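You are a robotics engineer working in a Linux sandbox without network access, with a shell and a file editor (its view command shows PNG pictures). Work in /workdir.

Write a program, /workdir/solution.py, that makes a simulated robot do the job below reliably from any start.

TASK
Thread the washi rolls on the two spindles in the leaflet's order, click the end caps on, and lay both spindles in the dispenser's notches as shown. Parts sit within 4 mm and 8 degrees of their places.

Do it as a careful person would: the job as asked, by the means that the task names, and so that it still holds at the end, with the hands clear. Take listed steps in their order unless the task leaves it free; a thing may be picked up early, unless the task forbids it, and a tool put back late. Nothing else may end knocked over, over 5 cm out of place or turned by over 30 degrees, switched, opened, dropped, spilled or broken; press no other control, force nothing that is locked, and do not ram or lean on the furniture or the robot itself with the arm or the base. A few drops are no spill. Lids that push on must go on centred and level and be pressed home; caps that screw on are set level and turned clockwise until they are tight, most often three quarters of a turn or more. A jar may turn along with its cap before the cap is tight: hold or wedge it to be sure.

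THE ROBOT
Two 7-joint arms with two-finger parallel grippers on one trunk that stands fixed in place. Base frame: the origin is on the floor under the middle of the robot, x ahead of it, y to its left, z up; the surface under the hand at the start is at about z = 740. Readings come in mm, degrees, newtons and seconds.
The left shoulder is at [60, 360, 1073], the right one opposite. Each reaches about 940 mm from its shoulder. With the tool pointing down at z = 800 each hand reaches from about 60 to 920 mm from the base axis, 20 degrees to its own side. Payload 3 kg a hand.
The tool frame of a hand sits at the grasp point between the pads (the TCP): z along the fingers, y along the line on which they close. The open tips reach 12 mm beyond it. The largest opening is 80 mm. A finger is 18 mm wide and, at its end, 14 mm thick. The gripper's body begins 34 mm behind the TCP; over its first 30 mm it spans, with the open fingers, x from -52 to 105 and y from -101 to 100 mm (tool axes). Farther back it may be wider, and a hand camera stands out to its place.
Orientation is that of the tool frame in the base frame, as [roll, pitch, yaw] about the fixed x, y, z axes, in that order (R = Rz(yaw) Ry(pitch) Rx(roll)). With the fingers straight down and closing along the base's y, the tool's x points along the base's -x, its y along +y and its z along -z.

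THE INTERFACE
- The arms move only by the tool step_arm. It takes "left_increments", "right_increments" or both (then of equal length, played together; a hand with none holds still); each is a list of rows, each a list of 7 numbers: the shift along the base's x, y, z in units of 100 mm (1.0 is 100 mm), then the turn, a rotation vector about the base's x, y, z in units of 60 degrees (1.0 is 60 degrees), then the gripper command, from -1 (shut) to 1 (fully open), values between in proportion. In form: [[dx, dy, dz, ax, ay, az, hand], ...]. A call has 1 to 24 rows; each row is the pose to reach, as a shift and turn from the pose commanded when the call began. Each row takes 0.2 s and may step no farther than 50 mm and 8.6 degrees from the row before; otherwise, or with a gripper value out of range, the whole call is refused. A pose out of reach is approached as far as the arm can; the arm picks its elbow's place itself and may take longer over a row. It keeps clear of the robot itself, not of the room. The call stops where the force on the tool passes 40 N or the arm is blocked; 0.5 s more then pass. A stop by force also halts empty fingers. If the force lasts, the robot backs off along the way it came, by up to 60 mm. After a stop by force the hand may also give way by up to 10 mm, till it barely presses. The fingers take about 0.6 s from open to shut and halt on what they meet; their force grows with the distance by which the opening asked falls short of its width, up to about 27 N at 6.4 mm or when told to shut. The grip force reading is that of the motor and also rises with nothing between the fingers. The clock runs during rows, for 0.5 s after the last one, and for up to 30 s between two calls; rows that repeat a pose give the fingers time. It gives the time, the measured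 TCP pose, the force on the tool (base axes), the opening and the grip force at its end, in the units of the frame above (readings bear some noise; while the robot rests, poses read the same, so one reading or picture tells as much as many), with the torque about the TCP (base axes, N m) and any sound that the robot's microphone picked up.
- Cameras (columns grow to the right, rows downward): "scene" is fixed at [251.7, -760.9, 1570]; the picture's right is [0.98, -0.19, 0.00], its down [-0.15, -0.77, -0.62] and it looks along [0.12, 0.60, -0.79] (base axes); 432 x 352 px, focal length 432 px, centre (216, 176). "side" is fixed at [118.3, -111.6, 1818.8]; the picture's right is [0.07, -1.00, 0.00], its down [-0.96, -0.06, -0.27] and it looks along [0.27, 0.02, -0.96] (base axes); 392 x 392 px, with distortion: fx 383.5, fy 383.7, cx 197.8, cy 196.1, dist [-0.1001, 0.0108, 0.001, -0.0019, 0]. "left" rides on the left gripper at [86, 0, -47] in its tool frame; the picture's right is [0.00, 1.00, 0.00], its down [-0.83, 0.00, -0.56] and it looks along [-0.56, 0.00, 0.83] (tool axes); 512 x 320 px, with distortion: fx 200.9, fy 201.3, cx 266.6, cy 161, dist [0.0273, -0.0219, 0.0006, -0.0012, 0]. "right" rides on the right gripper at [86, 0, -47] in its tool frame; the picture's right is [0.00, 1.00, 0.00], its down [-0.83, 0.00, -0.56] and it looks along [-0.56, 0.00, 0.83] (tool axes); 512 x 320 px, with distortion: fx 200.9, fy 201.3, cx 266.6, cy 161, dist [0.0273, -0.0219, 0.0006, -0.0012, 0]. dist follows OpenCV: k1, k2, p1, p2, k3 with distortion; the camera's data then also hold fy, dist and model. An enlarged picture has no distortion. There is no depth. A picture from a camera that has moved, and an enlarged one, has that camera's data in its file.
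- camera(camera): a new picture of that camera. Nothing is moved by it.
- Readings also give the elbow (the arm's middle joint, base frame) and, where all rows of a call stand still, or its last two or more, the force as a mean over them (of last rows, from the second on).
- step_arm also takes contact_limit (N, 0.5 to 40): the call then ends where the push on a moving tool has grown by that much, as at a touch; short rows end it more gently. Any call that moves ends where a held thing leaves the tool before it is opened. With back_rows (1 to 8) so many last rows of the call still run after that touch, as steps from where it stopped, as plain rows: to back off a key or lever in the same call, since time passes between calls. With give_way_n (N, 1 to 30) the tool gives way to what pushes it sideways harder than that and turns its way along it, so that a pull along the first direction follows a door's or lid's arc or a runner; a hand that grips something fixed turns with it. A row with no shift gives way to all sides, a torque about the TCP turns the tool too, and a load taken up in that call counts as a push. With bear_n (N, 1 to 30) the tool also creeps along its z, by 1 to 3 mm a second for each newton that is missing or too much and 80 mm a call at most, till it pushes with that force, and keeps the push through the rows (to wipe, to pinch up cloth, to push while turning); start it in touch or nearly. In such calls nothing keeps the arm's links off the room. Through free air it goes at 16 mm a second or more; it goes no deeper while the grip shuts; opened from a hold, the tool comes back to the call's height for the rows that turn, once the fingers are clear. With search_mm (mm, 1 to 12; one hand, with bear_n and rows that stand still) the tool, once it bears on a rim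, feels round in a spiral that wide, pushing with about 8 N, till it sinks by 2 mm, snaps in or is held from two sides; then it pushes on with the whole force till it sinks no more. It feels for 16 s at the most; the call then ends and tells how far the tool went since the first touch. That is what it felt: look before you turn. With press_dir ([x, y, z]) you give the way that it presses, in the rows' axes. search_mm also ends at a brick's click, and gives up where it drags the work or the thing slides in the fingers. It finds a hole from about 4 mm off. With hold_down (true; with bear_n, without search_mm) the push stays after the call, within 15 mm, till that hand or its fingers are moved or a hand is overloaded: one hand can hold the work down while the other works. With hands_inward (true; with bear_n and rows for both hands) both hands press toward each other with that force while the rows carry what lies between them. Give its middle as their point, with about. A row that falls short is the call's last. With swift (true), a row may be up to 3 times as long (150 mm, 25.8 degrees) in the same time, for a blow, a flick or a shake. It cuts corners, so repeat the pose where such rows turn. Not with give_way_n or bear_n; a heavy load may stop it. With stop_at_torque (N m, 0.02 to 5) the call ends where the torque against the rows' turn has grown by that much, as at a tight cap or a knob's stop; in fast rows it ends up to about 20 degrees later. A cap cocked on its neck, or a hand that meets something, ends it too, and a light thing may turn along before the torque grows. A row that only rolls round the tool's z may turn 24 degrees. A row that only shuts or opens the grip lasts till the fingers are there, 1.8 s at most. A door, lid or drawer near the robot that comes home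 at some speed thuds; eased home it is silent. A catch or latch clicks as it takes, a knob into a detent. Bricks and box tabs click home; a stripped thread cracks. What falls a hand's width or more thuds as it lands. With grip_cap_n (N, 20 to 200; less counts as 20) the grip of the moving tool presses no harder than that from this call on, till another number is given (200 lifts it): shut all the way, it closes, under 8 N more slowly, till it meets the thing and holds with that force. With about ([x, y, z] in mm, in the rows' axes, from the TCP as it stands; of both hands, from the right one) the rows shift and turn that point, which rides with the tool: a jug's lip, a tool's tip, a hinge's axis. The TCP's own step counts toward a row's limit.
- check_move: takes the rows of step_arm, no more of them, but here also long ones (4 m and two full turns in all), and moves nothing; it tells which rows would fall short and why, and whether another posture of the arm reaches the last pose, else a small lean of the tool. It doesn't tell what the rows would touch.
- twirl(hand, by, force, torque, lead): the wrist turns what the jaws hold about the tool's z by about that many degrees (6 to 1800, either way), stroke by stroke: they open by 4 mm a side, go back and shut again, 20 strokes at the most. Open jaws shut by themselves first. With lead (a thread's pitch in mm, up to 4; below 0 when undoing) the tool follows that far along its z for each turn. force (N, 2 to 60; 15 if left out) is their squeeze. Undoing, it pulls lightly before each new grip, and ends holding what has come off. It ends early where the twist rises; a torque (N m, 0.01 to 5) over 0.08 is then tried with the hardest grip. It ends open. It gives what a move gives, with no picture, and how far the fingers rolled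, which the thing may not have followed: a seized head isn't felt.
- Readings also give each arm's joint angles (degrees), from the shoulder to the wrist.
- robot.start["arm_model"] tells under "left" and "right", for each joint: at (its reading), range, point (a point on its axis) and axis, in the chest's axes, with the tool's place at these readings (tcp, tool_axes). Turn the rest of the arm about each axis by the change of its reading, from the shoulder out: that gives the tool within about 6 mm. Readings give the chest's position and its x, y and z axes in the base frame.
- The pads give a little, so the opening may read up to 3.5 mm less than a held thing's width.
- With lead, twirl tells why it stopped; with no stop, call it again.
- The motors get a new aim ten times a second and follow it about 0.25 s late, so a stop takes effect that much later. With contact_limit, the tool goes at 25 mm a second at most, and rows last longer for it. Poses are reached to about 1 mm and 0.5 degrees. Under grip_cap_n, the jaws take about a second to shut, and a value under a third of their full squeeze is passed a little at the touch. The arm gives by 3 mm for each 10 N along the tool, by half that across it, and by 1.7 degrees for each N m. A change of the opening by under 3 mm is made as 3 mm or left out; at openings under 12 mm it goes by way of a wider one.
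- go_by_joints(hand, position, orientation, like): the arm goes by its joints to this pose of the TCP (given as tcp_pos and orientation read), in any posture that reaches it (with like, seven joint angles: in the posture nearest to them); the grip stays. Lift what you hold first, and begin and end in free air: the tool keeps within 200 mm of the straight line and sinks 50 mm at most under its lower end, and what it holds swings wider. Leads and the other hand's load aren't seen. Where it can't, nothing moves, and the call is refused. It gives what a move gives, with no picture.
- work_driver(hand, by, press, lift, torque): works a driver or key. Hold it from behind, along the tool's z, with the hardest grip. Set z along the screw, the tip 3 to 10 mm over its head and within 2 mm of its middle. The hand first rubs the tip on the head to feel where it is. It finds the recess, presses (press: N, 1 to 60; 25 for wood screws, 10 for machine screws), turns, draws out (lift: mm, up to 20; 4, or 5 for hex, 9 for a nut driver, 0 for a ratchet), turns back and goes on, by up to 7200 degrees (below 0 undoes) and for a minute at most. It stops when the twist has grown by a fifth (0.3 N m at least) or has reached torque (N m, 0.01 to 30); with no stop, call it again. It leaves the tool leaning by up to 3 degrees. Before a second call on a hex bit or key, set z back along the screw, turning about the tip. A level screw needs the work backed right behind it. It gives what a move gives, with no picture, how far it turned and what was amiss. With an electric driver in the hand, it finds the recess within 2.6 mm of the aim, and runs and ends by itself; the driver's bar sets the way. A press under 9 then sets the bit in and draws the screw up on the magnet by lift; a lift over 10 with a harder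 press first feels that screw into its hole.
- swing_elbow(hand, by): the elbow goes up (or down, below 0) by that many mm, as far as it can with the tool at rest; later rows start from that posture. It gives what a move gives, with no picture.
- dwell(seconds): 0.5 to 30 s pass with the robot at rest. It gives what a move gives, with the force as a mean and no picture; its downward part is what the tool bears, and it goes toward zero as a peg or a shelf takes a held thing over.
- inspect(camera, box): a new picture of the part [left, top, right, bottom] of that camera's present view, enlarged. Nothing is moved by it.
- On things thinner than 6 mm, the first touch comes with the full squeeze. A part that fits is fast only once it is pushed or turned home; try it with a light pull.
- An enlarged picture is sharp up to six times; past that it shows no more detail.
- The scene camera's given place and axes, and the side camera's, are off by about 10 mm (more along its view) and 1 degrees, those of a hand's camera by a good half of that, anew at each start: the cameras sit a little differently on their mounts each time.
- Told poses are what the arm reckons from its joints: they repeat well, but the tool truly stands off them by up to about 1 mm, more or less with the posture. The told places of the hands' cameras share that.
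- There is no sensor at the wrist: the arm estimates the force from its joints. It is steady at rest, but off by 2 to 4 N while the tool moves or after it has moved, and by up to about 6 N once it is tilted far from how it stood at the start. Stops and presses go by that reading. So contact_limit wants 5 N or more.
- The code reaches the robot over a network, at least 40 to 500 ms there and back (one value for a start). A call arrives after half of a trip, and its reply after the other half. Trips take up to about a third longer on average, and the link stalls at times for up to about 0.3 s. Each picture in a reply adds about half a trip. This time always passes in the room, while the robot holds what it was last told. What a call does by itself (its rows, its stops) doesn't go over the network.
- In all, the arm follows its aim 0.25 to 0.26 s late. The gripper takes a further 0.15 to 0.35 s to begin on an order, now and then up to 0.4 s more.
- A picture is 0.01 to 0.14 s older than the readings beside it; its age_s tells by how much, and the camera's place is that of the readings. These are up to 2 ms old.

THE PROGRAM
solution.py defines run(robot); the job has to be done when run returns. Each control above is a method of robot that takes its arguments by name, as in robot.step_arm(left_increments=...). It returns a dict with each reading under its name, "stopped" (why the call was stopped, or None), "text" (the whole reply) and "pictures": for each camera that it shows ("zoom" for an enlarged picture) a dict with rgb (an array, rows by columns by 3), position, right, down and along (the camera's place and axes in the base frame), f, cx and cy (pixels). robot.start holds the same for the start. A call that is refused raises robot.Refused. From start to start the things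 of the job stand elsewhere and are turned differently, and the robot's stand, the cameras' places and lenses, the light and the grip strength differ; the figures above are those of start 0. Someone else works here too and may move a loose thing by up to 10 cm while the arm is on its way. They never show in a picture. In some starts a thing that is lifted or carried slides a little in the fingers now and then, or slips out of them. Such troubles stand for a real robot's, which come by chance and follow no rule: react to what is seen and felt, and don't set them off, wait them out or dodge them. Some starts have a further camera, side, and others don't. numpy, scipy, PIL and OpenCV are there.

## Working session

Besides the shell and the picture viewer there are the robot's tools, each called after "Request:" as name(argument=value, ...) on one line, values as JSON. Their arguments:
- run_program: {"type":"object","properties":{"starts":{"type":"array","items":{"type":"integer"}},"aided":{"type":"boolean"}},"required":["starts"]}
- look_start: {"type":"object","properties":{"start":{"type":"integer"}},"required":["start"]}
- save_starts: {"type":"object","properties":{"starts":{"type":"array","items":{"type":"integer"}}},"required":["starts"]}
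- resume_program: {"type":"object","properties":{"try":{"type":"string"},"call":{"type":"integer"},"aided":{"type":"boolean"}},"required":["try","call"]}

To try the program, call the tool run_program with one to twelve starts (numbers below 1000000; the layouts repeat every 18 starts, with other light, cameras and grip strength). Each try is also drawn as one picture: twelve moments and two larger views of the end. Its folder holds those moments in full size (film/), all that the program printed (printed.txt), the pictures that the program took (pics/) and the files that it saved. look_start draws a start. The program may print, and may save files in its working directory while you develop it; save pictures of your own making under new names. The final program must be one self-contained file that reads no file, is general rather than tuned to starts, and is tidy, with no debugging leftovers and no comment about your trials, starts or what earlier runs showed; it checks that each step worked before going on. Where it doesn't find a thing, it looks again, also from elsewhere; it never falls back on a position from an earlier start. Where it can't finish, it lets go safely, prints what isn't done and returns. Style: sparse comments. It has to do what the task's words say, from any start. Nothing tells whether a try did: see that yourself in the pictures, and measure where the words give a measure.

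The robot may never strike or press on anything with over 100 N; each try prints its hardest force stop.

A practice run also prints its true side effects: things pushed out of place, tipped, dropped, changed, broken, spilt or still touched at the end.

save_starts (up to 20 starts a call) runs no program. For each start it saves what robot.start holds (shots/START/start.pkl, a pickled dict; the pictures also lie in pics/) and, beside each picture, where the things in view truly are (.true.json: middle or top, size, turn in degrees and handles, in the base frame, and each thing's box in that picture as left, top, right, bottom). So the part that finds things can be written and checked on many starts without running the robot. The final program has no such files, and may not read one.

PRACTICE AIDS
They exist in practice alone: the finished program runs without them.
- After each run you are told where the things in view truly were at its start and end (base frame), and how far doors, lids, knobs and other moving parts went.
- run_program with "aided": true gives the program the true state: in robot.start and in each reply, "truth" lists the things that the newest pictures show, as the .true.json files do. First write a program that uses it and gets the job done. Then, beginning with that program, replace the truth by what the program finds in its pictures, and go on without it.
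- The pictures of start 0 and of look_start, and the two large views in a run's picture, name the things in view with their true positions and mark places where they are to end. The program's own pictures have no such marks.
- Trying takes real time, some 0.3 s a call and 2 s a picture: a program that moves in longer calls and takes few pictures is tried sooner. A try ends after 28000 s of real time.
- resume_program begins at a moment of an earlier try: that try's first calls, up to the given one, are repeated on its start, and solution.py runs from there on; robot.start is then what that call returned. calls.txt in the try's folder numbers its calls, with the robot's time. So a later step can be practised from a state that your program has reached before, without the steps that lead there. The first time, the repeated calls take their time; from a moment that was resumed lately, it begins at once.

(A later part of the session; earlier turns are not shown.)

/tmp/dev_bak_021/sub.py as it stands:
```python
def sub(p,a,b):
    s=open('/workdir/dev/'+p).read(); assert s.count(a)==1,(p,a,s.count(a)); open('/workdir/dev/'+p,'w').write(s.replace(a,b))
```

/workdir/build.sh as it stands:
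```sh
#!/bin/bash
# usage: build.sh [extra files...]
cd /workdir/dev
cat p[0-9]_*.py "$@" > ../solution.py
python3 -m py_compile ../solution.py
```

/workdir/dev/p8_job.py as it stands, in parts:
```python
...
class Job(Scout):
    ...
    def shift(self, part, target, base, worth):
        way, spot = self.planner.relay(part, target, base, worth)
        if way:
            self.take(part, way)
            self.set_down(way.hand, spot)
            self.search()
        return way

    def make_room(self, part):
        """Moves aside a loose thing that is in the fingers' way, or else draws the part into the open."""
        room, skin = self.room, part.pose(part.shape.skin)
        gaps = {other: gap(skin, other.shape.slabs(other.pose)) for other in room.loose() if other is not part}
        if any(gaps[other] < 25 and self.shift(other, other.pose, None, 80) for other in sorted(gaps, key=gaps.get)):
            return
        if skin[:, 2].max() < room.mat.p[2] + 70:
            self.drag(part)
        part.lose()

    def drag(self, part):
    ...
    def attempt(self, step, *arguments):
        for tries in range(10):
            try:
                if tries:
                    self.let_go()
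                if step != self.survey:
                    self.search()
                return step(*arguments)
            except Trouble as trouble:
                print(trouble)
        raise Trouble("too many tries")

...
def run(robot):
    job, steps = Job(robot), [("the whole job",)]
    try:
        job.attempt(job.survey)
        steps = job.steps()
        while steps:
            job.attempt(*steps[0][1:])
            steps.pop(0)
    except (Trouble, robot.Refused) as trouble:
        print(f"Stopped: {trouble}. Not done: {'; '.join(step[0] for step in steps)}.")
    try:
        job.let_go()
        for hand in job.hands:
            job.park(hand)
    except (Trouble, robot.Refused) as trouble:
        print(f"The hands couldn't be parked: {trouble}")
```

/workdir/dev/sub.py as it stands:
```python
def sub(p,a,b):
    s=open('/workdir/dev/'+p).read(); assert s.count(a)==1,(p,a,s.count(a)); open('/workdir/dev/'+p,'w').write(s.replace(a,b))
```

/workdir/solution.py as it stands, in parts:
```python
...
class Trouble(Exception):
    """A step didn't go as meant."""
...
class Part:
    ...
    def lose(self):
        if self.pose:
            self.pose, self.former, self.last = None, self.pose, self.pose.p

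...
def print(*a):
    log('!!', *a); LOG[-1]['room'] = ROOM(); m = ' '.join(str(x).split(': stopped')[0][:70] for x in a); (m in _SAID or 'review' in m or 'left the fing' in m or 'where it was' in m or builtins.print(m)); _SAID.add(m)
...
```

Request:
run_program(starts=[1801,1803])

```text
start 1801: the program ran to its end; ended at 0 s after 0 calls; force stops 0; side effects: none; picture: runs/024_start1801/film.png
truly, at the start (base frame, mm): washi tape dispenser middle [623.0, -44.0, 790.0], turned -91.0 degrees; wooden spindle middle [673.0, 267.0, 807.0], turned 108.0 degrees; red washi roll middle [472.0, 234.0, 756.0], turned -81.0 degrees; orange washi roll middle [454.0, -329.0, 756.0], turned 127.0 degrees; yellow washi roll middle [471.0, 125.0, 756.0], turned 72.0 degrees; green washi roll middle [743.0, -7.0, 756.0], turned 72.0 degrees; teal washi roll middle [574.0, 113.0, 756.0], turned 127.0 degrees; wooden spindle middle [579.0, -365.0, 807.0], turned -103.0 degrees; blue washi roll middle [487.0, -118.0, 756.0], turned -6.0 degrees; purple washi roll middle [455.0, 33.0, 756.0], turned 79.0 degrees; pink washi roll middle [710.0, -408.0, 756.0], turned 151.0 degrees; brown washi roll middle [745.0, -334.0, 756.0], turned -89.0 degrees; black washi roll middle [664.0, -184.0, 756.0], turned -104.0 degrees; white end cap middle [572.0, 328.0, 754.0], turned 44.0 degrees; white end cap middle [498.0, -422.0, 754.0], turned -34.0 degrees; washi dispenser project board middle [606.0, -44.0, 750.0], turned -91.0 degrees
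truly, at the end (base frame, mm): washi tape dispenser middle [623.0, -44.0, 790.0], turned -91.0 degrees; wooden spindle middle [673.0, 267.0, 807.0], turned 108.0 degrees; red washi roll middle [472.0, 234.0, 756.0], turned -81.0 degrees; orange washi roll middle [454.0, -329.0, 756.0], turned 127.0 degrees; yellow washi roll middle [471.0, 125.0, 756.0], turned 72.0 degrees; green washi roll middle [743.0, -7.0, 756.0], turned 72.0 degrees; teal washi roll middle [574.0, 113.0, 756.0], turned 127.0 degrees; wooden spindle middle [579.0, -365.0, 807.0], turned -103.0 degrees; blue washi roll middle [487.0, -118.0, 756.0], turned -6.0 degrees; purple washi roll middle [455.0, 33.0, 756.0], turned 79.0 degrees; pink washi roll middle [710.0, -408.0, 756.0], turned 151.0 degrees; brown washi roll middle [745.0, -334.0, 756.0], turned -89.0 degrees; black washi roll middle [664.0, -184.0, 756.0], turned -104.0 degrees; white end cap middle [572.0, 328.0, 754.0], turned 44.0 degrees; white end cap middle [498.0, -422.0, 754.0], turned -34.0 degrees; washi dispenser project board middle [606.0, -44.0, 750.0], turned -91.0 degrees
Traceback (most recent call last):
  File "solution.py", line 1970, in run
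    _run(robot)
    ~~~~^^^^^^^
  File "solution.py", line 1865, in run
    job.attempt(job.survey)
    ~~~~~~~~~~~^^^^^^^^^^^^
  File "solution.py", line 1949, in _a
    LOG[-1]['room'] = ROOM()
    ~~~^^^^
IndexError: list index out of range

wall 0 cpu 0 pics 0

start 1803: the program ran to its end; ended at 0 s after 0 calls; force stops 0; side effects: none; picture: runs/024_start1803/film.png
truly, at the start (base frame, mm): washi tape dispenser middle [683.0, -52.0, 790.0], turned 26.0 degrees; wooden spindle middle [456.0, 134.0, 807.0], turned 55.0 degrees; red washi roll middle [523.0, 309.0, 756.0], turned 118.0 degrees; orange washi roll middle [763.0, -351.0, 756.0], turned 54.0 degrees; yellow washi roll middle [468.0, 10.0, 756.0], turned -5.0 degrees; green washi roll middle [616.0, 144.0, 756.0], turned -134.0 degrees; teal washi roll middle [540.0, 136.0, 756.0], turned -144.0 degrees; wooden spindle middle [489.0, -162.0, 807.0], turned -33.0 degrees; blue washi roll middle [676.0, -461.0, 756.0], turned -169.0 degrees; purple washi roll middle [550.0, 11.0, 756.0], turned 49.0 degrees; pink washi roll middle [721.0, -262.0, 756.0], turned 1.0 degrees; brown washi roll middle [483.0, -87.0, 756.0], turned -177.0 degrees; black washi roll middle [497.0, -240.0, 756.0], turned 41.0 degrees; white end cap middle [709.0, 115.0, 754.0], turned 106.0 degrees; white end cap middle [631.0, -238.0, 754.0], turned -104.0 degrees; washi dispenser project board middle [595.0, -62.0, 750.0], turned -88.0 degrees
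truly, at the end (base frame, mm): washi tape dispenser middle [683.0, -52.0, 790.0], turned 26.0 degrees; wooden spindle middle [456.0, 134.0, 807.0], turned 55.0 degrees; red washi roll middle [523.0, 309.0, 756.0], turned 118.0 degrees; orange washi roll middle [763.0, -351.0, 756.0], turned 54.0 degrees; yellow washi roll middle [468.0, 10.0, 756.0], turned -5.0 degrees; green washi roll middle [616.0, 144.0, 756.0], turned -134.0 degrees; teal washi roll middle [540.0, 136.0, 756.0], turned -144.0 degrees; wooden spindle middle [489.0, -162.0, 807.0], turned -33.0 degrees; blue washi roll middle [676.0, -461.0, 756.0], turned -169.0 degrees; purple washi roll middle [550.0, 11.0, 756.0], turned 49.0 degrees; pink washi roll middle [721.0, -262.0, 756.0], turned 1.0 degrees; brown washi roll middle [483.0, -87.0, 756.0], turned -177.0 degrees; black washi roll middle [497.0, -240.0, 756.0], turned 41.0 degrees; white end cap middle [709.0, 115.0, 754.0], turned 106.0 degrees; white end cap middle [631.0, -238.0, 754.0], turned -104.0 degrees; washi dispenser project board middle [595.0, -62.0, 750.0], turned -88.0 degrees
Traceback (most recent call last):
  File "solution.py", line 1970, in run
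    _run(robot)
    ~~~~^^^^^^^
  File "solution.py", line 1865, in run
    job.attempt(job.survey)
    ~~~~~~~~~~~^^^^^^^^^^^^
  File "solution.py", line 1949, in _a
    LOG[-1]['room'] = ROOM()
    ~~~^^^^
IndexError: list index out of range

wall 0 cpu 0 pics 0
```

```bash
cd /workdir; sed -i "s/^    LOG\[-1\]\['room'\] = ROOM()$/    if LOG: LOG[-1]['room'] = ROOM()/" dev/dbg.py; grep -n "\['room'\]" dev/dbg.py; ./build.sh dbg.py prop.py && echo ok
```

```text
10:    log('!!', *a); LOG[-1]['room'] = ROOM(); m = ' '.join(str(x).split(': stopped')[0][:70] for x in a); (m in _SAID or 'review' in m or 'left the fing' in m or 'where it was' in m or builtins.print(m)); _SAID.add(m)
72:    if LOG: LOG[-1]['room'] = ROOM()
ok
```

Request:
run_program(starts=[1801,1803])

```text
start 1801: the program ran to its end; ended at 720 s after 366 calls; force stops 0; side effects: none; picture: runs/025_start1801/film.png
truly, at the start (base frame, mm): washi tape dispenser middle [623.0, -44.0, 790.0], turned -91.0 degrees; wooden spindle middle [673.0, 267.0, 807.0], turned 108.0 degrees; red washi roll middle [472.0, 234.0, 756.0], turned -81.0 degrees; orange washi roll middle [454.0, -329.0, 756.0], turned 127.0 degrees; yellow washi roll middle [471.0, 125.0, 756.0], turned 72.0 degrees; green washi roll middle [743.0, -7.0, 756.0], turned 72.0 degrees; teal washi roll middle [574.0, 113.0, 756.0], turned 127.0 degrees; wooden spindle middle [579.0, -365.0, 807.0], turned -103.0 degrees; blue washi roll middle [487.0, -118.0, 756.0], turned -6.0 degrees; purple washi roll middle [455.0, 33.0, 756.0], turned 79.0 degrees; pink washi roll middle [710.0, -408.0, 756.0], turned 151.0 degrees; brown washi roll middle [745.0, -334.0, 756.0], turned -89.0 degrees; black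 washi roll middle [664.0, -184.0, 756.0], turned -104.0 degrees; white end cap middle [572.0, 328.0, 754.0], turned 44.0 degrees; white end cap middle [498.0, -422.0, 754.0], turned -34.0 degrees; washi dispenser project board middle [606.0, -44.0, 750.0], turned -91.0 degrees
truly, at the end (base frame, mm): washi tape dispenser middle [623.0, -44.0, 790.0], turned -91.0 degrees; wooden spindle middle [673.0, 267.0, 807.0], turned 108.0 degrees; red washi roll middle [472.0, 234.0, 756.0], turned -81.0 degrees; orange washi roll middle [496.0, -282.0, 756.0], turned 76.0 degrees; yellow washi roll middle [471.0, 125.0, 756.0], turned 72.0 degrees; green washi roll middle [743.0, -7.0, 756.0], turned 72.0 degrees; teal washi roll middle [576.0, 197.0, 756.0], turned 149.0 degrees; wooden spindle middle [579.0, -365.0, 807.0], turned -103.0 degrees; blue washi roll middle [488.0, -118.0, 756.0], turned -6.0 degrees; purple washi roll middle [455.0, 33.0, 756.0], turned 79.0 degrees; pink washi roll middle [637.0, -286.0, 756.0], turned 101.0 degrees; brown washi roll middle [703.0, -406.0, 756.0], turned -45.0 degrees; black washi roll middle [681.0, 154.0, 756.0], turned 19.0 degrees; white end cap middle [579.0, 317.0, 754.0], turned -29.0 degrees; white end cap middle [498.0, -422.0, 754.0], turned -34.0 degrees; yellow stamped t-shirt middle [689.0, -733.0, 770.0], its own corners (two of the hem, then the upper outer ends) [[654.0, -722.0, 742.0], [664.0, -664.0, 742.0], [645.0, -701.0, 763.0], [724.0, -733.0, 741.0]], the middle of its top edge [722.0, -670.0, 742.0], 21% lying open
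something has been moved
orange roll tilt 16
  out
cap tilt 31
  out
brown roll tilt 24
the brown roll is out of reach
brown roll tilt 24
brown roll tilt 90
the brown roll can't be set down there
brown roll tilt 0
  out
black roll tilt 25
  out
teal roll tilt 26
teal roll tilt 0
  out
wall 844 cpu 102 pics 139

start 1803: the program ran to its end; ended at 714 s after 412 calls; force stops 0; side effects: none; picture: runs/025_start1803/film.png
truly, at the start (base frame, mm): washi tape dispenser middle [683.0, -52.0, 790.0], turned 26.0 degrees; wooden spindle middle [456.0, 134.0, 807.0], turned 55.0 degrees; red washi roll middle [523.0, 309.0, 756.0], turned 118.0 degrees; orange washi roll middle [763.0, -351.0, 756.0], turned 54.0 degrees; yellow washi roll middle [468.0, 10.0, 756.0], turned -5.0 degrees; green washi roll middle [616.0, 144.0, 756.0], turned -134.0 degrees; teal washi roll middle [540.0, 136.0, 756.0], turned -144.0 degrees; wooden spindle middle [489.0, -162.0, 807.0], turned -33.0 degrees; blue washi roll middle [676.0, -461.0, 756.0], turned -169.0 degrees; purple washi roll middle [550.0, 11.0, 756.0], turned 49.0 degrees; pink washi roll middle [721.0, -262.0, 756.0], turned 1.0 degrees; brown washi roll middle [483.0, -87.0, 756.0], turned -177.0 degrees; black washi roll middle [497.0, -240.0, 756.0], turned 41.0 degrees; white end cap middle [709.0, 115.0, 754.0], turned 106.0 degrees; white end cap middle [631.0, -238.0, 754.0], turned -104.0 degrees; washi dispenser project board middle [595.0, -62.0, 750.0], turned -88.0 degrees
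truly, at the end (base frame, mm): washi tape dispenser middle [683.0, -52.0, 790.0], turned 26.0 degrees; wooden spindle middle [456.0, 134.0, 807.0], turned 55.0 degrees; red washi roll middle [523.0, 309.0, 756.0], turned 118.0 degrees; orange washi roll middle [605.0, -382.0, 756.0], turned 68.0 degrees; yellow washi roll middle [468.0, 10.0, 756.0], turned -5.0 degrees; green washi roll middle [688.0, 301.0, 756.0], turned -84.0 degrees; teal washi roll middle [586.0, 217.0, 756.0], turned 162.0 degrees; wooden spindle middle [489.0, -162.0, 807.0], turned -33.0 degrees; blue washi roll middle [676.0, -461.0, 756.0], turned -169.0 degrees; purple washi roll middle [550.0, 11.0, 756.0], turned 49.0 degrees; pink washi roll middle [567.0, -263.0, 756.0], turned 131.0 degrees; brown washi roll middle [560.0, -64.0, 756.0], turned 73.0 degrees; black washi roll middle [671.0, -260.0, 756.0], turned -10.0 degrees; white end cap middle [659.0, 140.0, 754.0], turned 156.0 degrees; white end cap middle [711.0, -378.0, 754.0], turned -34.0 degrees; yellow stamped t-shirt middle [690.0, -783.0, 770.0], its own corners (two of the hem, then the upper outer ends) [[655.0, -772.0, 742.0], [664.0, -714.0, 742.0], [646.0, -751.0, 763.0], [724.0, -783.0, 741.0]], the middle of its top edge [723.0, -720.0, 742.0], 21% lying open
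orange roll tilt 27
the orange roll is out of reach
orange roll tilt 27
orange roll tilt 0
  out
cap tilt 29
the cap is out of reach
cap tilt 29
cap tilt 0
  out
brown roll tilt 26
  out
black roll tilt 17
the black roll is out of reach
black roll tilt 17
black roll tilt 0
  out
teal roll tilt 25
the teal roll is out of reach
teal roll tilt 25
teal roll tilt 0
  out
wall 912 cpu 175 pics 145
```

```bash
cd /workdir; ls runs | tail -8; grep -n '!!' runs/025_start1801/log.txt | head -40; grep -n '!!' runs/025_start1803/log.txt | head -40
```

```text
022_start1816
023_start1801
023_start1803
023_start1809
024_start1801
024_start1803
025_start1801
025_start1803
165:!! review lost spindle [ 578.9 -354.   748.8] pic49
166:!! something has been moved
194:!! DROP orange roll on cap
240:!! DROP cap on red roll
316:!! DROP brown roll on pink roll
352:!! the brown roll is out of reach
374:!! the brown roll isn't where it was
474:!! the brown roll can't be set down there
482:!! the brown roll left the fingers
521:!! DROP black roll on blue roll
572:!! DROP teal roll on yellow roll
607:!! the teal roll isn't where it was
205:!! DROP orange roll on pink roll
259:!! the orange roll is out of reach
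281:!! the orange roll isn't where it was
319:!! DROP cap on green roll
358:!! the cap is out of reach
380:!! the cap isn't where it was
417:!! DROP brown roll on yellow roll
463:!! DROP black roll on cap
503:!! the black roll is out of reach
525:!! the black roll isn't where it was
566:!! DROP teal roll on green roll
610:!! the teal roll is out of reach
632:!! the teal roll isn't where it was
```

```bash
cd /workdir; grep -n -E '^(>|  <|!!)' runs/025_start1803/log.txt | sed -n 1,90p | cut -c1-150
```

```text
1:> calibrate right
48:  < calibrate 749.3 [ 0.1  1.1  5.3  0.1  0.2 -0.2] cpu1.7
49:> calibrate left
92:  < calibrate 748.3 [-2.7 -2.6 -7.7  0.1  0.3 -0.2] cpu1.4
192:  < move orange roll cost 2.1 right side 180 pitch 14 cpu0.2
193:> take orange roll
205:!! DROP orange roll on pink roll
223:  < move orange roll cost inf cpu0.8
224:> shift orange roll
225:  < relay orange roll none cpu4.8
226:  < move orange roll cost inf cpu0.8
227:> make_room orange roll
228:> shift pink roll
229:  < relay pink roll cost 6.4 right spot [ 566.2 -264.4  748.8] [0. 0. 1.] cpu29.7
230:> take pink roll
245:> set_down right
255:> release right
259:!! the orange roll is out of reach
261:  < move orange roll cost inf cpu0.7
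262:> shift orange roll
263:  < relay orange roll none cpu4.7
264:  < move orange roll cost inf cpu0.7
265:> make_room orange roll
266:  < move orange roll cost 2.8 right side -129 pitch -17 cpu0.2
281:!! the orange roll isn't where it was
286:  < move orange roll cost 0.1 right side 180 pitch -0 cpu0.0
287:> take orange roll
296:> set_down right
302:> release right
306:  < move cap cost 0.6 left side 140 pitch 0 cpu0.0
307:> take cap
319:!! DROP cap on green roll
331:  < move cap cost inf cpu1.0
332:> shift cap
333:  < relay cap none cpu5.5
334:  < move cap cost inf cpu1.1
335:> make_room cap
336:> shift green roll
337:  < relay green roll cost 0.4 left spot [618.2 257.7 748.8] [0. 0. 1.] cpu0.1
338:> take green roll
348:> set_down left
354:> release left
358:!! the cap is out of reach
360:  < move cap cost inf cpu0.8
361:> shift cap
362:  < relay cap none cpu4.7
363:  < move cap cost inf cpu0.8
364:> make_room cap
365:  < move cap cost 0.7 left side -152 pitch 29 cpu0.0
380:!! the cap isn't where it was
385:  < move cap cost 0.0 left side 160 pitch -0 cpu0.0
386:> take cap
394:> set_down left
400:> release left
404:  < move brown roll cost 0.8 left side 130 pitch 0 cpu0.2
405:> take brown roll
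417:!! DROP brown roll on yellow roll
427:  < move brown roll cost 24.8 right side 53 pitch -1 cpu1.2
428:> take brown roll
439:> set_down right
445:> release right
449:  < move black roll cost 1.4 right side 150 pitch 10 cpu0.2
450:> take black roll
463:!! DROP black roll on cap
477:  < move black roll cost inf cpu1.2
478:> shift black roll
479:  < relay black roll none cpu5.1
480:  < move black roll cost inf cpu1.2
481:> make_room black roll
482:> shift cap
483:  < relay cap cost 8.5 right spot [ 710.3 -379.5  748.8] [0. 0. 1.] cpu43.0
484:> take cap
493:> set_down right
499:> release right
503:!! the black roll is out of reach
505:  < move black roll cost inf cpu1.3
506:> shift black roll
507:  < relay black roll cost 22.3 left spot [ 496.2 -266.9  748.8] [0. 0. 1.] cpu26.2
508:> take black roll
525:!! the black roll isn't where it was
532:  < move black roll cost 0.0 right side -170 pitch -0 cpu0.0
533:> take black roll
542:> set_down right
548:> release right
552:  < move teal roll cost 1.2 left side 150 pitch -0 cpu0.1
553:> take teal roll
566:!! DROP teal roll on green roll
583:  < move teal roll cost inf cpu1.2
584:> shift teal roll
585:  < relay teal roll none cpu5.0
```

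```bash
cd /workdir; sed -n 205,286p runs/025_start1803/log.txt | cut -c1-170; echo ......; sed -n 150,168p runs/025_start1801/log.txt | cut -c1-170; echo .....; sed -n 440,500p runs/025_start1801/log.txt | cut -c1-170
```

```text
!! DROP orange roll on pink roll
   #131 r t136 [703.9, -288.1, 787.2] [180, 10, -160] Fz1.7 w60.5 J[0, 39, 6, 110, -4, 20, -12]  
   #132 r t137 [703.9, -288.1, 787.2] [180, 10, -160] Fz1.6 w60.5 J[0, 39, 6, 110, -4, 20, -12]  
   #133 r t139 [703.1, -288.6, 897.0] [180, 10, -160] Fz-1.6 w60.5 J[-2, 26, 8, 113, -2, 31, -12]  
   #134 r t141 [753.8, -267.8, 999.8] [180, -30, 130] Fz0.1 w60.5 J[-1, 46, 3, 59, 20, 93, 49]  
      fit identify pic69 ROLL [ 702.5 -291.8  748.8] ax[-0.  -0.  57.3] d[-0.2 -0.1 -0. ] s=0.23
      fit identify pic69 SOCKET [ 703.2 -290.   748.8] ax[-0.  -0.  57.3] d[ 0.5  1.7 -0. ] s=0.27
   #137 r t143 [731.2, -295.8, 999.3] [180, -30, 162] Fz0.3 w60.5 J[0, 51, 4, 48, 8, 107, 21]  
   #138 r t145 [731.6, -319.2, 999.4] [180, -30, -166] Fz0.6 w60.5 J[3, 55, 3, 40, -6, 113, -8]  
   #139 r t146 [732.2, -343.3, 999.3] [-180, -30, -135] Fz-0.9 w60.5 J[4, 43, 4, 62, -20, 98, -35]  
      fit identify pic71 ROLL [ 700.9 -288.5  748.8] ax[ 0.  -0.1 57.3] d[-0.2  0.3 -0. ] s=0.42
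      fit identify pic71 ROLL [ 697.5 -290.2  757.9] ax[13.6 -6.1 55.3] d[1.7 0.3 1.6] s=0.69
      fit identify pic71 ROLL [ 698.4 -292.2  755.8] ax[11.9  8.8 55.4] d[ 1.1  1.8 -0.5] s=0.32
      fit identify pic71 ROLL [ 700.6 -293.   755.9] ax[ 2.1 17.  54.7] d[-0.2  2.5 -0.4] s=0.26
      fit identify pic71 ROLL [ 703.3 -292.3  755.9] ax[-13.7  13.3  54. ] d[-1.1  1.7 -0.4] s=0.24
      fit identify pic71 ROLL [ 704.6 -288.8  755.4] ax[-16.1  -7.3  54.5] d[-1.2  1.7 -0.9] s=0.41
      fit identify pic71 ROLL [ 704.5 -286.4  759.3] ax[-14.9 -21.8  50.9] d[0.2 0.5 3. ] s=0.92
      tape identify orange 0.02 yellow 0.32 tape[228.7 137.7  59.4] core[233.6 219.9 202.9] at[ 704.5 -286.4  759.3]
  < move orange roll cost inf cpu0.8
> shift orange roll
  < relay orange roll none cpu4.8
  < move orange roll cost inf cpu0.8
> make_room orange roll
> shift pink roll
  < relay pink roll cost 6.4 right spot [ 566.2 -264.4  748.8] [0. 0. 1.] cpu29.7
> take pink roll
   #142 r t178 [730.1, -327.4, 980.0] [-180, -28, -167] Fz0.7 w57.4 J[2, 50, 2, 52, -6, 105, -8]  
   #143 r t180 [728.3, -312.9, 961.1] [-180, -26, 162] Fz1.0 w57.4 J[0, 46, 1, 63, 7, 95, 18]  
   #144 r t181 [725.6, -297.2, 941.8] [180, -24, 130] Fz-0.6 w57.4 J[0, 38, 0, 80, 18, 77, 43]  
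   #145 r t182 [722.9, -282.7, 921.9] [180, -22, 99] Fz1.1 w57.4 J[4, 32, -3, 96, 28, 58, 66]  
   #146 r t184 [720.1, -267.2, 902.6] [-180, -21, 68] Fz0.1 w57.4 J[11, 29, -6, 106, 34, 40, 92]  
   #147 r t185 [719.7, -262.9, 897.2] [180, -20, 60] Fz0.9 w57.4 J[13, 28, -7, 108, 35, 35, 99]  
      fit measure pic73 ROLL [ 720.4 -262.6  749.2] ax[-0.   0.3 57.3] d[ 0.6 -0.1  0.6] s=0.82
      tape  pink 0.02 red 0.46 tape[224.9 154.6 172.2] core[222.2 208.1 192.1] at[ 720.4 -262.6  749.2]
   #150 r t190 [720.3, -263.3, 787.8] [180, -20, 60] Fz1.0 w57.4 J[10, 41, -3, 104, 41, 26, 92]  
      fit measure pic74 ROLL [ 720.2 -262.1  749.5] ax[-0.2  0.3 57.3] d[-0.2  0.5  0.2] s=0.89
   #152 r t192 [719.9, -262.5, 766.0] [180, -20, 60] Fz0.8 w57.4 J[10, 44, -2, 103, 42, 25, 91]  
   #153 r t193 [719.9, -262.5, 766.1] [180, -20, 60] Fz0.5 w43.7 J[10, 44, -2, 103, 42, 25, 91]  
   #154 r t194 [719.8, -262.6, 768.0] [180, -20, 60] Fz-1.3 w43.7 J[10, 44, -2, 103, 42, 25, 91]  
   #155 r t195 [720.0, -262.7, 788.1] [180, -20, 60] Fz-0.5 w43.7 J[10, 41, -3, 105, 41, 26, 92]  
> set_down right
   #156 r t197 [719.7, -262.9, 899.1] [180, -20, 60] Fz0.0 w43.7 J[14, 28, -8, 108, 34, 35, 100]  
   #157 r t198 [683.6, -262.6, 899.9] [-180, -20, 91] Fz0.5 w43.7 J[8, 26, -3, 109, 30, 47, 73]  
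   #158 r t200 [647.2, -262.4, 898.9] [-180, -20, 121] Fz0.3 w43.7 J[6, 25, -1, 109, 22, 56, 49]  
   #159 r t201 [611.7, -262.6, 899.8] [180, -20, 152] Fz0.0 w43.7 J[5, 23, 1, 111, 12, 62, 27]  
   #160 r t202 [575.2, -263.1, 899.1] [-180, -20, -178] Fz-0.1 w43.7 J[6, 19, 3, 116, 1, 63, 6]  
   #161 r t203 [566.9, -264.9, 899.1] [-180, -20, -170] Fz-1.4 w43.7 J[6, 18, 4, 117, -1, 63, 1]  
      fit measure_load pic75 ROLL [ 565.  -265.5  882.7] ax[ 0.1  0.3 57.3] d[-1.3 -0.4  0.2] s=0.69
   #163 r t209 [568.2, -263.6, 777.7] [180, -20, -170] Fz1.7 w43.7 J[6, 32, 3, 117, -2, 49, 1]  
   #164 r t211 [568.3, -263.1, 765.7] [180, -20, -170] Fz0.2 w43.7 J[7, 34, 3, 116, -2, 48, 1] stopped in row 8 (right hand): TOUCH 
> release right
   #165 r t213 [568.3, -263.1, 765.7] [180, -20, -170] Fz0.3 w53.8 J[7, 34, 3, 116, -2, 48, 1]  
   #166 r t214 [568.7, -264.3, 786.0] [180, -20, -170] Fz0.3 w53.8 J[6, 31, 3, 117, -2, 50, 1]  
   #167 r t215 [568.3, -263.7, 898.3] [180, -20, -170] Fz0.4 w53.8 J[6, 18, 4, 117, -1, 62, 1]  
!! the orange roll is out of reach
   #168 r t217 [568.0, -263.8, 897.3] [180, -20, -170] Fz0.4 w63.7 J[6, 19, 4, 117, -1, 62, 1]  
  < move orange roll cost inf cpu0.7
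> shift orange roll
  < relay orange roll none cpu4.7
  < move orange roll cost inf cpu0.7
> make_room orange roll
  < move orange roll cost 2.8 right side -129 pitch -17 cpu0.2
   #169 r t226 [702.1, -314.2, 895.2] [-180, 0, 180] Fz-0.8 w35.8 J[3, 28, 0, 105, 0, 46, 4]  
      fit measure pic76 ROLL [ 705.3 -286.1  759.5] ax[-14.9 -22.   50.8] d[0.7 0.3 0.1] s=0.02
      fit measure pic76 ROLL [ 712.6 -285.4  759.5] ax[-14.7 -21.9  50.9] d[1.1 1.  0.2] s=0.03
      fit measure pic76 ROLL [ 702.1 -280.9  759. ] ax[-15.6 -21.9  50.6] d[-2.4 -1.5 -0.3] s=0.04
      fit measure pic76 ROLL [ 696.9 -286.1  759.2] ax[-15.2 -21.3  50.9] d[-0.6  0.3 -0.1] s=0.02
      fit measure pic76 ROLL [ 701.9 -293.5  759.2] ax[-15.7 -21.7  50.7] d[-2.6 -0.1 -0.1] s=0.05
      fit measure pic76 ROLL [ 694.6 -287.3  766.9] ax[20.4 -0.6 53.6] d[-1.4  0.2  0.1] s=0.03
      fit measure pic76 ROLL [ 699.3 -291.   767. ] ax[12.3 14.5 54. ] d[1.8 0.2 0.2] s=0.03
      fit measure pic76 ROLL [ 701.  -293.1  766.8] ax[-0.4 19.9 53.7] d[-0.  -0.5 -0.1] s=0.02
      fit measure pic76 ROLL [ 707.2 -291.6  767.3] ax[-13.2  13.7  54. ] d[ 2.7 -0.5  0.5] s=0.03
      fit measure pic76 ROLL [ 709.1 -287.8  766.9] ax[-19.    0.3  54. ] d[ 3.1 -0.2  0.1] s=0.03
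      fit measure pic76 ROLL [ 706.9 -284.4  767. ] ax[-12.8 -14.1  54.1] d[ 2.4 -0.4  0.2] s=0.02
      fit measure pic76 ROLL [ 700.3 -282.1  766.8] ax[  0.4 -19.6  53.8] d[-0.7  0.5 -0.1] s=0.02
      fit measure pic76 ROLL [ 699.2 -284.1  766.8] ax[ 12.9 -13.7  54.1] d[ 1.7 -0.  -0.1] s=0.04
!! the orange roll isn't where it was
   #171 r t228 [703.0, -314.6, 894.9] [-180, 0, -180] Fz-0.9 w45.7 J[3, 28, 0, 105, 0, 45, 4]  
   #172 r t230 [753.1, -269.0, 999.5] [180, -30, 130] Fz-0.6 w45.7 J[0, 46, 0, 59, 22, 93, 48]  
      fit identify pic78 ROLL [ 644.3 -322.3  749.3] ax[-0.1  0.  57.3] d[0.5 1.5 0.5] s=0.86
      tape identify orange 0.01 yellow 0.30 tape[238.5 148.8  66.6] core[242.6 230.2 216.3] at[ 644.3 -322.3  749.3]
  < move orange roll cost 0.1 right side 180 pitch -0 cpu0.0
......
      fit identify pic45 ROLL [ 570.1 -406.2  749. ] ax[ 0.  -0.2 57.3] d[-1.7 -0.7 -0. ] s=0.10
      fit identify pic46 ROLL [ 578.5 -368.1  749. ] ax[ 0.1  0.1 57.3] d[-0.1 -0.  -0. ] s=0.12
      fit identify pic46 SOCKET [ 577.9 -368.2  749.1] ax[-0.   0.  57.3] d[-0.7 -0.   0.1] s=0.22
      fit identify pic47 ROLL [569.9  12.7 806. ] ax[-0.2  0.  57.3] d[ 0.1 -1.1 -0.1] s=0.13
      fit identify pic47 SOCKET [568.3  13.1 806.1] ax[ 0.1  0.2 57.3] d[-1.5 -0.6 -0. ] s=0.15
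      fit find_wood pic47 SPINDLE [ 745.6 -333.3  749. ] ax[-0.1  0.1 57.3] d[ 0.2 -0.6 -0. ] s=0.30
      fit find_wood pic47 SPINDLE [ 456.4 -327.5  749.1] ax[-0.3  0.3 57.3] d[-1.1 -1.   0. ] s=0.32
      fit find_wood pic47 SPINDLE [ 578.9 -354.   748.8] ax[ 0.7 -0.4 57.3] d[-2.   1.2 -0.2] s=0.47
      fit  pic47 MAT [606.6 -44.1 749. ] ax[-0.  -0.  57.3] d[-0.  -0.5 -0. ] s=0.83
      fit  pic47 ? [842.  -67.2 740. ] ax[ 0.  -0.  57.3] d[ 3.8 -0.9  0. ] s=0.80
  < move orange roll cost 1.4 right side -180 pitch 10 cpu0.1
> take orange roll
   #85 r t120 [455.2, -329.1, 896.5] [180, -10, -180] Fz-0.1 w58.0 J[2, -2, 2, 149, 1, 42, 3]  
      fit review pic48 SPINDLE [ 579.5 -354.1  749. ] ax[ 0.5 -0.7 57.3] d[ 0.6 -0.2  0.2] s=0.17
      fit review pic49 SPINDLE [ 580.1 -356.   749.6] ax[ 0.2  0.3 57.3] d[ 1.1 -2.1  0.8] s=0.13
!! review lost spindle [ 578.9 -354.   748.8] pic49
!! something has been moved
   #88 r t123 [455.4, -329.0, 896.5] [180, -10, -180] Fz0.1 w68.0 J[2, -2, 2, 149, 1, 43, 3]  
   #89 r t125 [603.8, -378.0, 994.2] [180, -30, 180] Fz0.1 w68.0 J[-1, 22, 0, 96, 0, 91, -1]  
.....
      fit recover pic101 ROLL [ 726.6 -386.1  762.6] ax[37.2 42.5  9.8] d[ 2.3  1.4 -0.7] s=0.19
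      fit recover pic101 ROLL [ 741.3 -366.8  768.7] ax[-34.7 -41.6 -18.9] d[-0.7 -2.   2.4] s=0.21
      fit recover pic101 ROLL [ 734.8 -374.3  748.2] ax[-2.8 -3.5 57.1] d[ 1.7  1.8 -2.1] s=0.15
      fit recover pic101 ROLL [ 727.8 -376.   749.5] ax[26.4  0.7 50.8] d[ 0.7  0.2 -2.1] s=0.16
      fit recover pic101 ROLL [ 729.1 -382.6  752.4] ax[16.9 20.9 50.6] d[-1.  -1.3  0.8] s=0.15
      fit recover pic101 ROLL [ 736.2 -381.9  751.5] ax[-14.1  24.9  49.7] d[ 0.1 -0.6 -0.1] s=0.15
      fit recover pic101 ROLL [ 738.7 -376.5  750.4] ax[-23.9  -1.1  52.1] d[-0.5 -0.4 -1.2] s=0.12
      fit recover pic101 ROLL [ 734.8 -370.3  750.1] ax[ -5.4 -24.1  51.7] d[-1.4  0.6 -1.5] s=0.15
      fit recover pic101 ROLL [ 732.4 -371.4  751.3] ax[  9.8 -18.5  53.3] d[ 2.2 -0.4 -0.3] s=0.16
      fit recover pic101 ROLL [ 722.3 -377.6  754.3] ax[47.   3.3 32.6] d[ 1.1 -1.4 -2.2] s=0.13
      fit recover pic101 ROLL [ 724.3 -387.4  761.5] ax[27.3 43.4 25.6] d[-2.9 -0.9  5. ] s=0.21
      fit recover pic101 ROLL [ 739.2 -387.4  756. ] ax[-23.3  42.8  30.1] d[ 0.1 -1.  -0.5] s=0.15
      fit recover pic101 ROLL [ 745.9 -374.7  752.8] ax[-45.8  -1.9  34.4] d[ 0.9  1.5 -3.7] s=0.15
      fit recover pic101 ROLL [ 739.1 -367.1  757.4] ax[-25.4 -42.2  29.3] d[ 0.  -1.2  0.9] s=0.19
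      fit recover pic101 ROLL [ 728.4 -365.1  755.9] ax[ 27.4 -41.6  28.3] d[ 1.2  0.7 -0.6] s=0.16
      fit recover pic101 ROLL [ 718.7 -377.8  764.1] ax[57.  -4.2  4.3] d[ 0.1 -1.6 -0.7] s=0.18
      fit recover pic101 ROLL [ 727.8 -386.3  764.2] ax[30.6 48.3  3.3] d[ 1.8  2.4 -0.6] s=0.18
      fit recover pic101 ROLL [ 740.2 -388.5  762.6] ax[-31.2  48.    0.3] d[-0.3  0.2 -2.2] s=0.14
      fit recover pic101 ROLL [ 747.4 -375.7  762.2] ax[-57.2  -2.9   1.6] d[-0.2  0.5 -2.7] s=0.15
      fit recover pic101 ROLL [ 734.9 -363.5  766.7] ax[-19.7 -53.7   3.9] d[-5.5  0.1  1.8] s=0.13
      fit recover pic101 ROLL [ 729.  -361.1  768.3] ax[ 31.  -48.2   0.9] d[3.1 2.5 3.4] s=0.18
      tape recover brown 0.07 red 0.41 tape[81.3 50.4 26.8] core[164.2 154.6 136.5] at[ 734.9 -371.   772.3]
  < move brown roll cost inf cpu0.3
> shift brown roll
  < relay brown roll cost 12.1 right spot [ 603.1 -204.1  762.2] [-0.  -0.6  0.8] cpu58.4
> take brown roll
   #235 r t453 [729.1, -376.7, 896.6] [180, 20, -129] Fz0.8 w57.7 J[-25, 31, 23, 109, 9, 31, -65]  
      fit measure pic103 ROLL [ 735.3 -371.   772. ] ax[-35.9 -44.7  -0. ] d[ 0.4 -0.  -0.3] s=0.84
   #238 r t460 [729.7, -378.3, 797.8] [180, 20, -129] Fz0.2 w57.7 J[-23, 42, 21, 106, 7, 22, -66]  
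      fit measure pic104 ROLL [ 735.1 -370.7  771.9] ax[-35.7 -44.8  -0.1] d[-0.2  0.3 -0.1] s=0.71
   #240 r t463 [729.6, -377.6, 775.0] [-180, 20, -129] Fz0.6 w57.7 J[-23, 45, 21, 106, 6, 20, -67]  
   #241 r t465 [729.6, -377.5, 775.2] [-180, 20, -129] Fz0.4 w42.6 J[-23, 45, 21, 106, 6, 20, -67]  
   #242 r t466 [729.5, -377.5, 794.6] [-180, 20, -129] Fz0.0 w42.6 J[-23, 43, 21, 107, 7, 21, -66]  
> set_down right
!! the brown roll can't be set down there
> set_down right
   #243 r t468 [729.1, -377.6, 908.5] [-180, 20, -129] Fz-0.2 w42.6 J[-26, 30, 24, 109, 9, 32, -64]  
   #244 r t470 [718.4, -390.0, 910.4] [-180, -1, -149] Fz-0.2 w42.6 J[-9, 30, 8, 100, -6, 50, -29]  
   #245 r t472 [707.2, -400.0, 907.7] [-180, -23, -170] Fz-0.8 w42.6 J[-4, 42, 2, 78, -7, 82, -9]  
   #246 r t474 [701.4, -406.2, 905.3] [180, -33, -180] Fz0.1 w42.6 J[-4, 51, 1, 62, -3, 99, -2]  
      fit measure_load pic105 ROLL [ 702.9 -406.4  896.1] ax[-34.3  -0.4  45.9] d[-1.  -0.3 -0.1] s=0.85
   #248 r t477 [701.5, -406.6, 855.3] [180, -33, -180] Fz0.0 w29.1 J[-4, 55, 1, 63, -3, 94, -2] stopped in row 7 (right hand): the held thing left the tool {'heard': 'thu
!! the brown roll left the fingers
   #249 r t479 [701.4, -406.6, 855.3] [180, -33, -180] Fz0.2 w39.0 J[-4, 55, 1, 63, -3, 94, -2]  
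   #250 r t480 [701.7, -406.5, 897.9] [180, -33, -180] Fz-0.8 w39.0 J[-4, 51, 1, 62, -3, 98, -3]  
   #251 r t482 [723.5, -337.9, 994.1] [-180, -30, -135] Fz-1.2 w39.0 J[4, 41, 5, 66, -20, 96, -33]  
      fit identify pic107 ROLL [ 728.2 -406.3  749.2] ax[ 0.1 -0.  57.3] d[-2.5  0.1  0.2] s=0.81
      tape identify brown 0.02 red 0.36 tape[125.   83.3  54.1] core[228.7 221.  203.4] at[ 728.2 -406.3  749.2]
  < move brown roll cost 0.0 right side 180 pitch 0 cpu0.0
> take brown roll
   #254 r t487 [728.4, -406.8, 895.4] [180, 0, 180] Fz0.2 w58.0 J[-6, 32, 2, 99, -1, 48, -2]  
      fit measure pic109 ROLL [ 728.8 -406.6  749.2] ax[ 0.  -0.1 57.3] d[ 0.6 -0.2  0.1] s=0.86
      tape  brown 0.05 red 0.39 tape[92.3 57.9 32.2] core[181.8 173.6 154.7] at[ 728.8 -406.6  749.2]
   #257 r t494 [728.9, -406.1, 784.6] [180, 0, 180] Fz0.0 w58.0 J[-5, 44, 2, 97, -2, 38, -2]  
      fit measure pic110 ROLL [ 728.8 -406.6  749.2] ax[ 0.  -0.1 57.3] d[ 0.  -0.1 -0. ] s=0.83
   #259 r t496 [728.4, -406.1, 762.5] [180, 0, -180] Fz-0.1 w58.0 J[-5, 46, 2, 96, -2, 36, -2]  
   #260 r t498 [728.4, -406.3, 762.9] [180, 0, -180] Fz-0.4 w42.6 J[-5, 46, 2, 96, -2, 36, -2]  
   #261 r t500 [728.7, -406.2, 783.2] [180, 0, -180] Fz-0.8 w42.6 J[-5, 44, 2, 97, -2, 38, -2]  
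> set_down right
   #262 r t502 [728.0, -406.6, 896.9] [180, 0, -180] Fz-0.3 w42.6 J[-6, 32, 2, 98, -1, 49, -3]  
   #263 r t503 [703.4, -406.0, 896.4] [-180, 0, -180] Fz-0.2 w42.6 J[-6, 28, 2, 105, -1, 46, -3]  
```

```bash
cd /workdir/dev && cp -r /workdir/dev /tmp/dev_bak_025 && PYTHONPATH=. python3 - <<'E'
from sub import sub
sub('p8_job.py', '''        if any(gaps[other] < 25 and self.shift(other, other.pose, None, 80) for other in sorted(gaps, key=gaps.get)):
            return
        if skin[:, 2].max() < room.mat.p[2] + 70:
            self.drag(part)
        part.lose()
''', '''        near = [other for other in sorted(gaps, key=gaps.get) if gaps[other] < 25]
        shifted = any(self.shift(other, other.pose, None, 80) for other in near)
        if not shifted and skin[:, 2].max() < room.mat.p[2] + 70:
            self.drag(part)
        part.lose()
''')
sub('p8_job.py', '''            except Trouble as trouble:
                print(trouble)
        raise Trouble("too many tries")''', '''            except (Trouble, self.rig.robot.Refused) as trouble:
                print(trouble)
        raise Trouble("too many tries")''')
sub('p8_job.py', '''    except (Trouble, robot.Refused) as trouble:
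        print(f"Stopped''', '''    except Trouble as trouble:
        print(f"Stopped''')
E
cd /workdir && ./build.sh && awk 'length>120' solution.py; wc -l solution.py; grep -n -E 'open\(|pickle|truth|import ' solution.py; python3 -m pyflakes solution.py 2>&1 | head; tail -22 solution.py; md5sum solution.py
python3 - <<'E'
import random
random.seed(7)
lay=[0,2,4,6,8,10,12,14,16,1,11,13]
print([18*random.randrange(3000,55000)+l for l in lay])
print([18*random.randrange(3000,55000)+l for l in [3,5,7,9,15,17,0,4,8,14,2,11]])
E
```

```text
1877 solution.py
2:import collections
3:import contextlib
4:import functools
5:import itertools
7:import cv2
8:import numpy as np
9:from scipy.optimize import least_squares
10:from scipy.spatial.transform import Rotation
python3.13: No module named pyflakes
        steps += [(f"capping the {row} spindle", self.cap, spindle) for spindle, row in zip(spindles, ROWS)]
        for spindle, notch, row in zip(spindles, NOTCHES, ROWS):
            steps.append((f"laying the {row} spindle", self.lay, spindle, notch))
        return steps + [("checking the front spindle", self.lay, spindles[0], NOTCHES[0])]


def run(robot):
    job, steps = Job(robot), [("the whole job",)]
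    try:
        job.attempt(job.survey)
        steps = job.steps()
        while steps:
            job.attempt(*steps[0][1:])
            steps.pop(0)
    except Trouble as trouble:
        print(f"Stopped: {trouble}. Not done: {'; '.join(step[0] for step in steps)}.")
    try:
        job.let_go()
        for hand in job.hands:
            job.park(hand)
    except (Trouble, robot.Refused) as trouble:
        print(f"The hands couldn't be parked: {trouble}")
b8297fb164e99b8d2eeaa13717d19a13  solution.py
[435996, 231950, 519754, 821868, 110960, 139456, 686154, 165038, 485386, 741475, 122429, 652603]
[307263, 98231, 155383, 565551, 547305, 136421, 337896, 160996, 704042, 554792, 123716, 721037]
```

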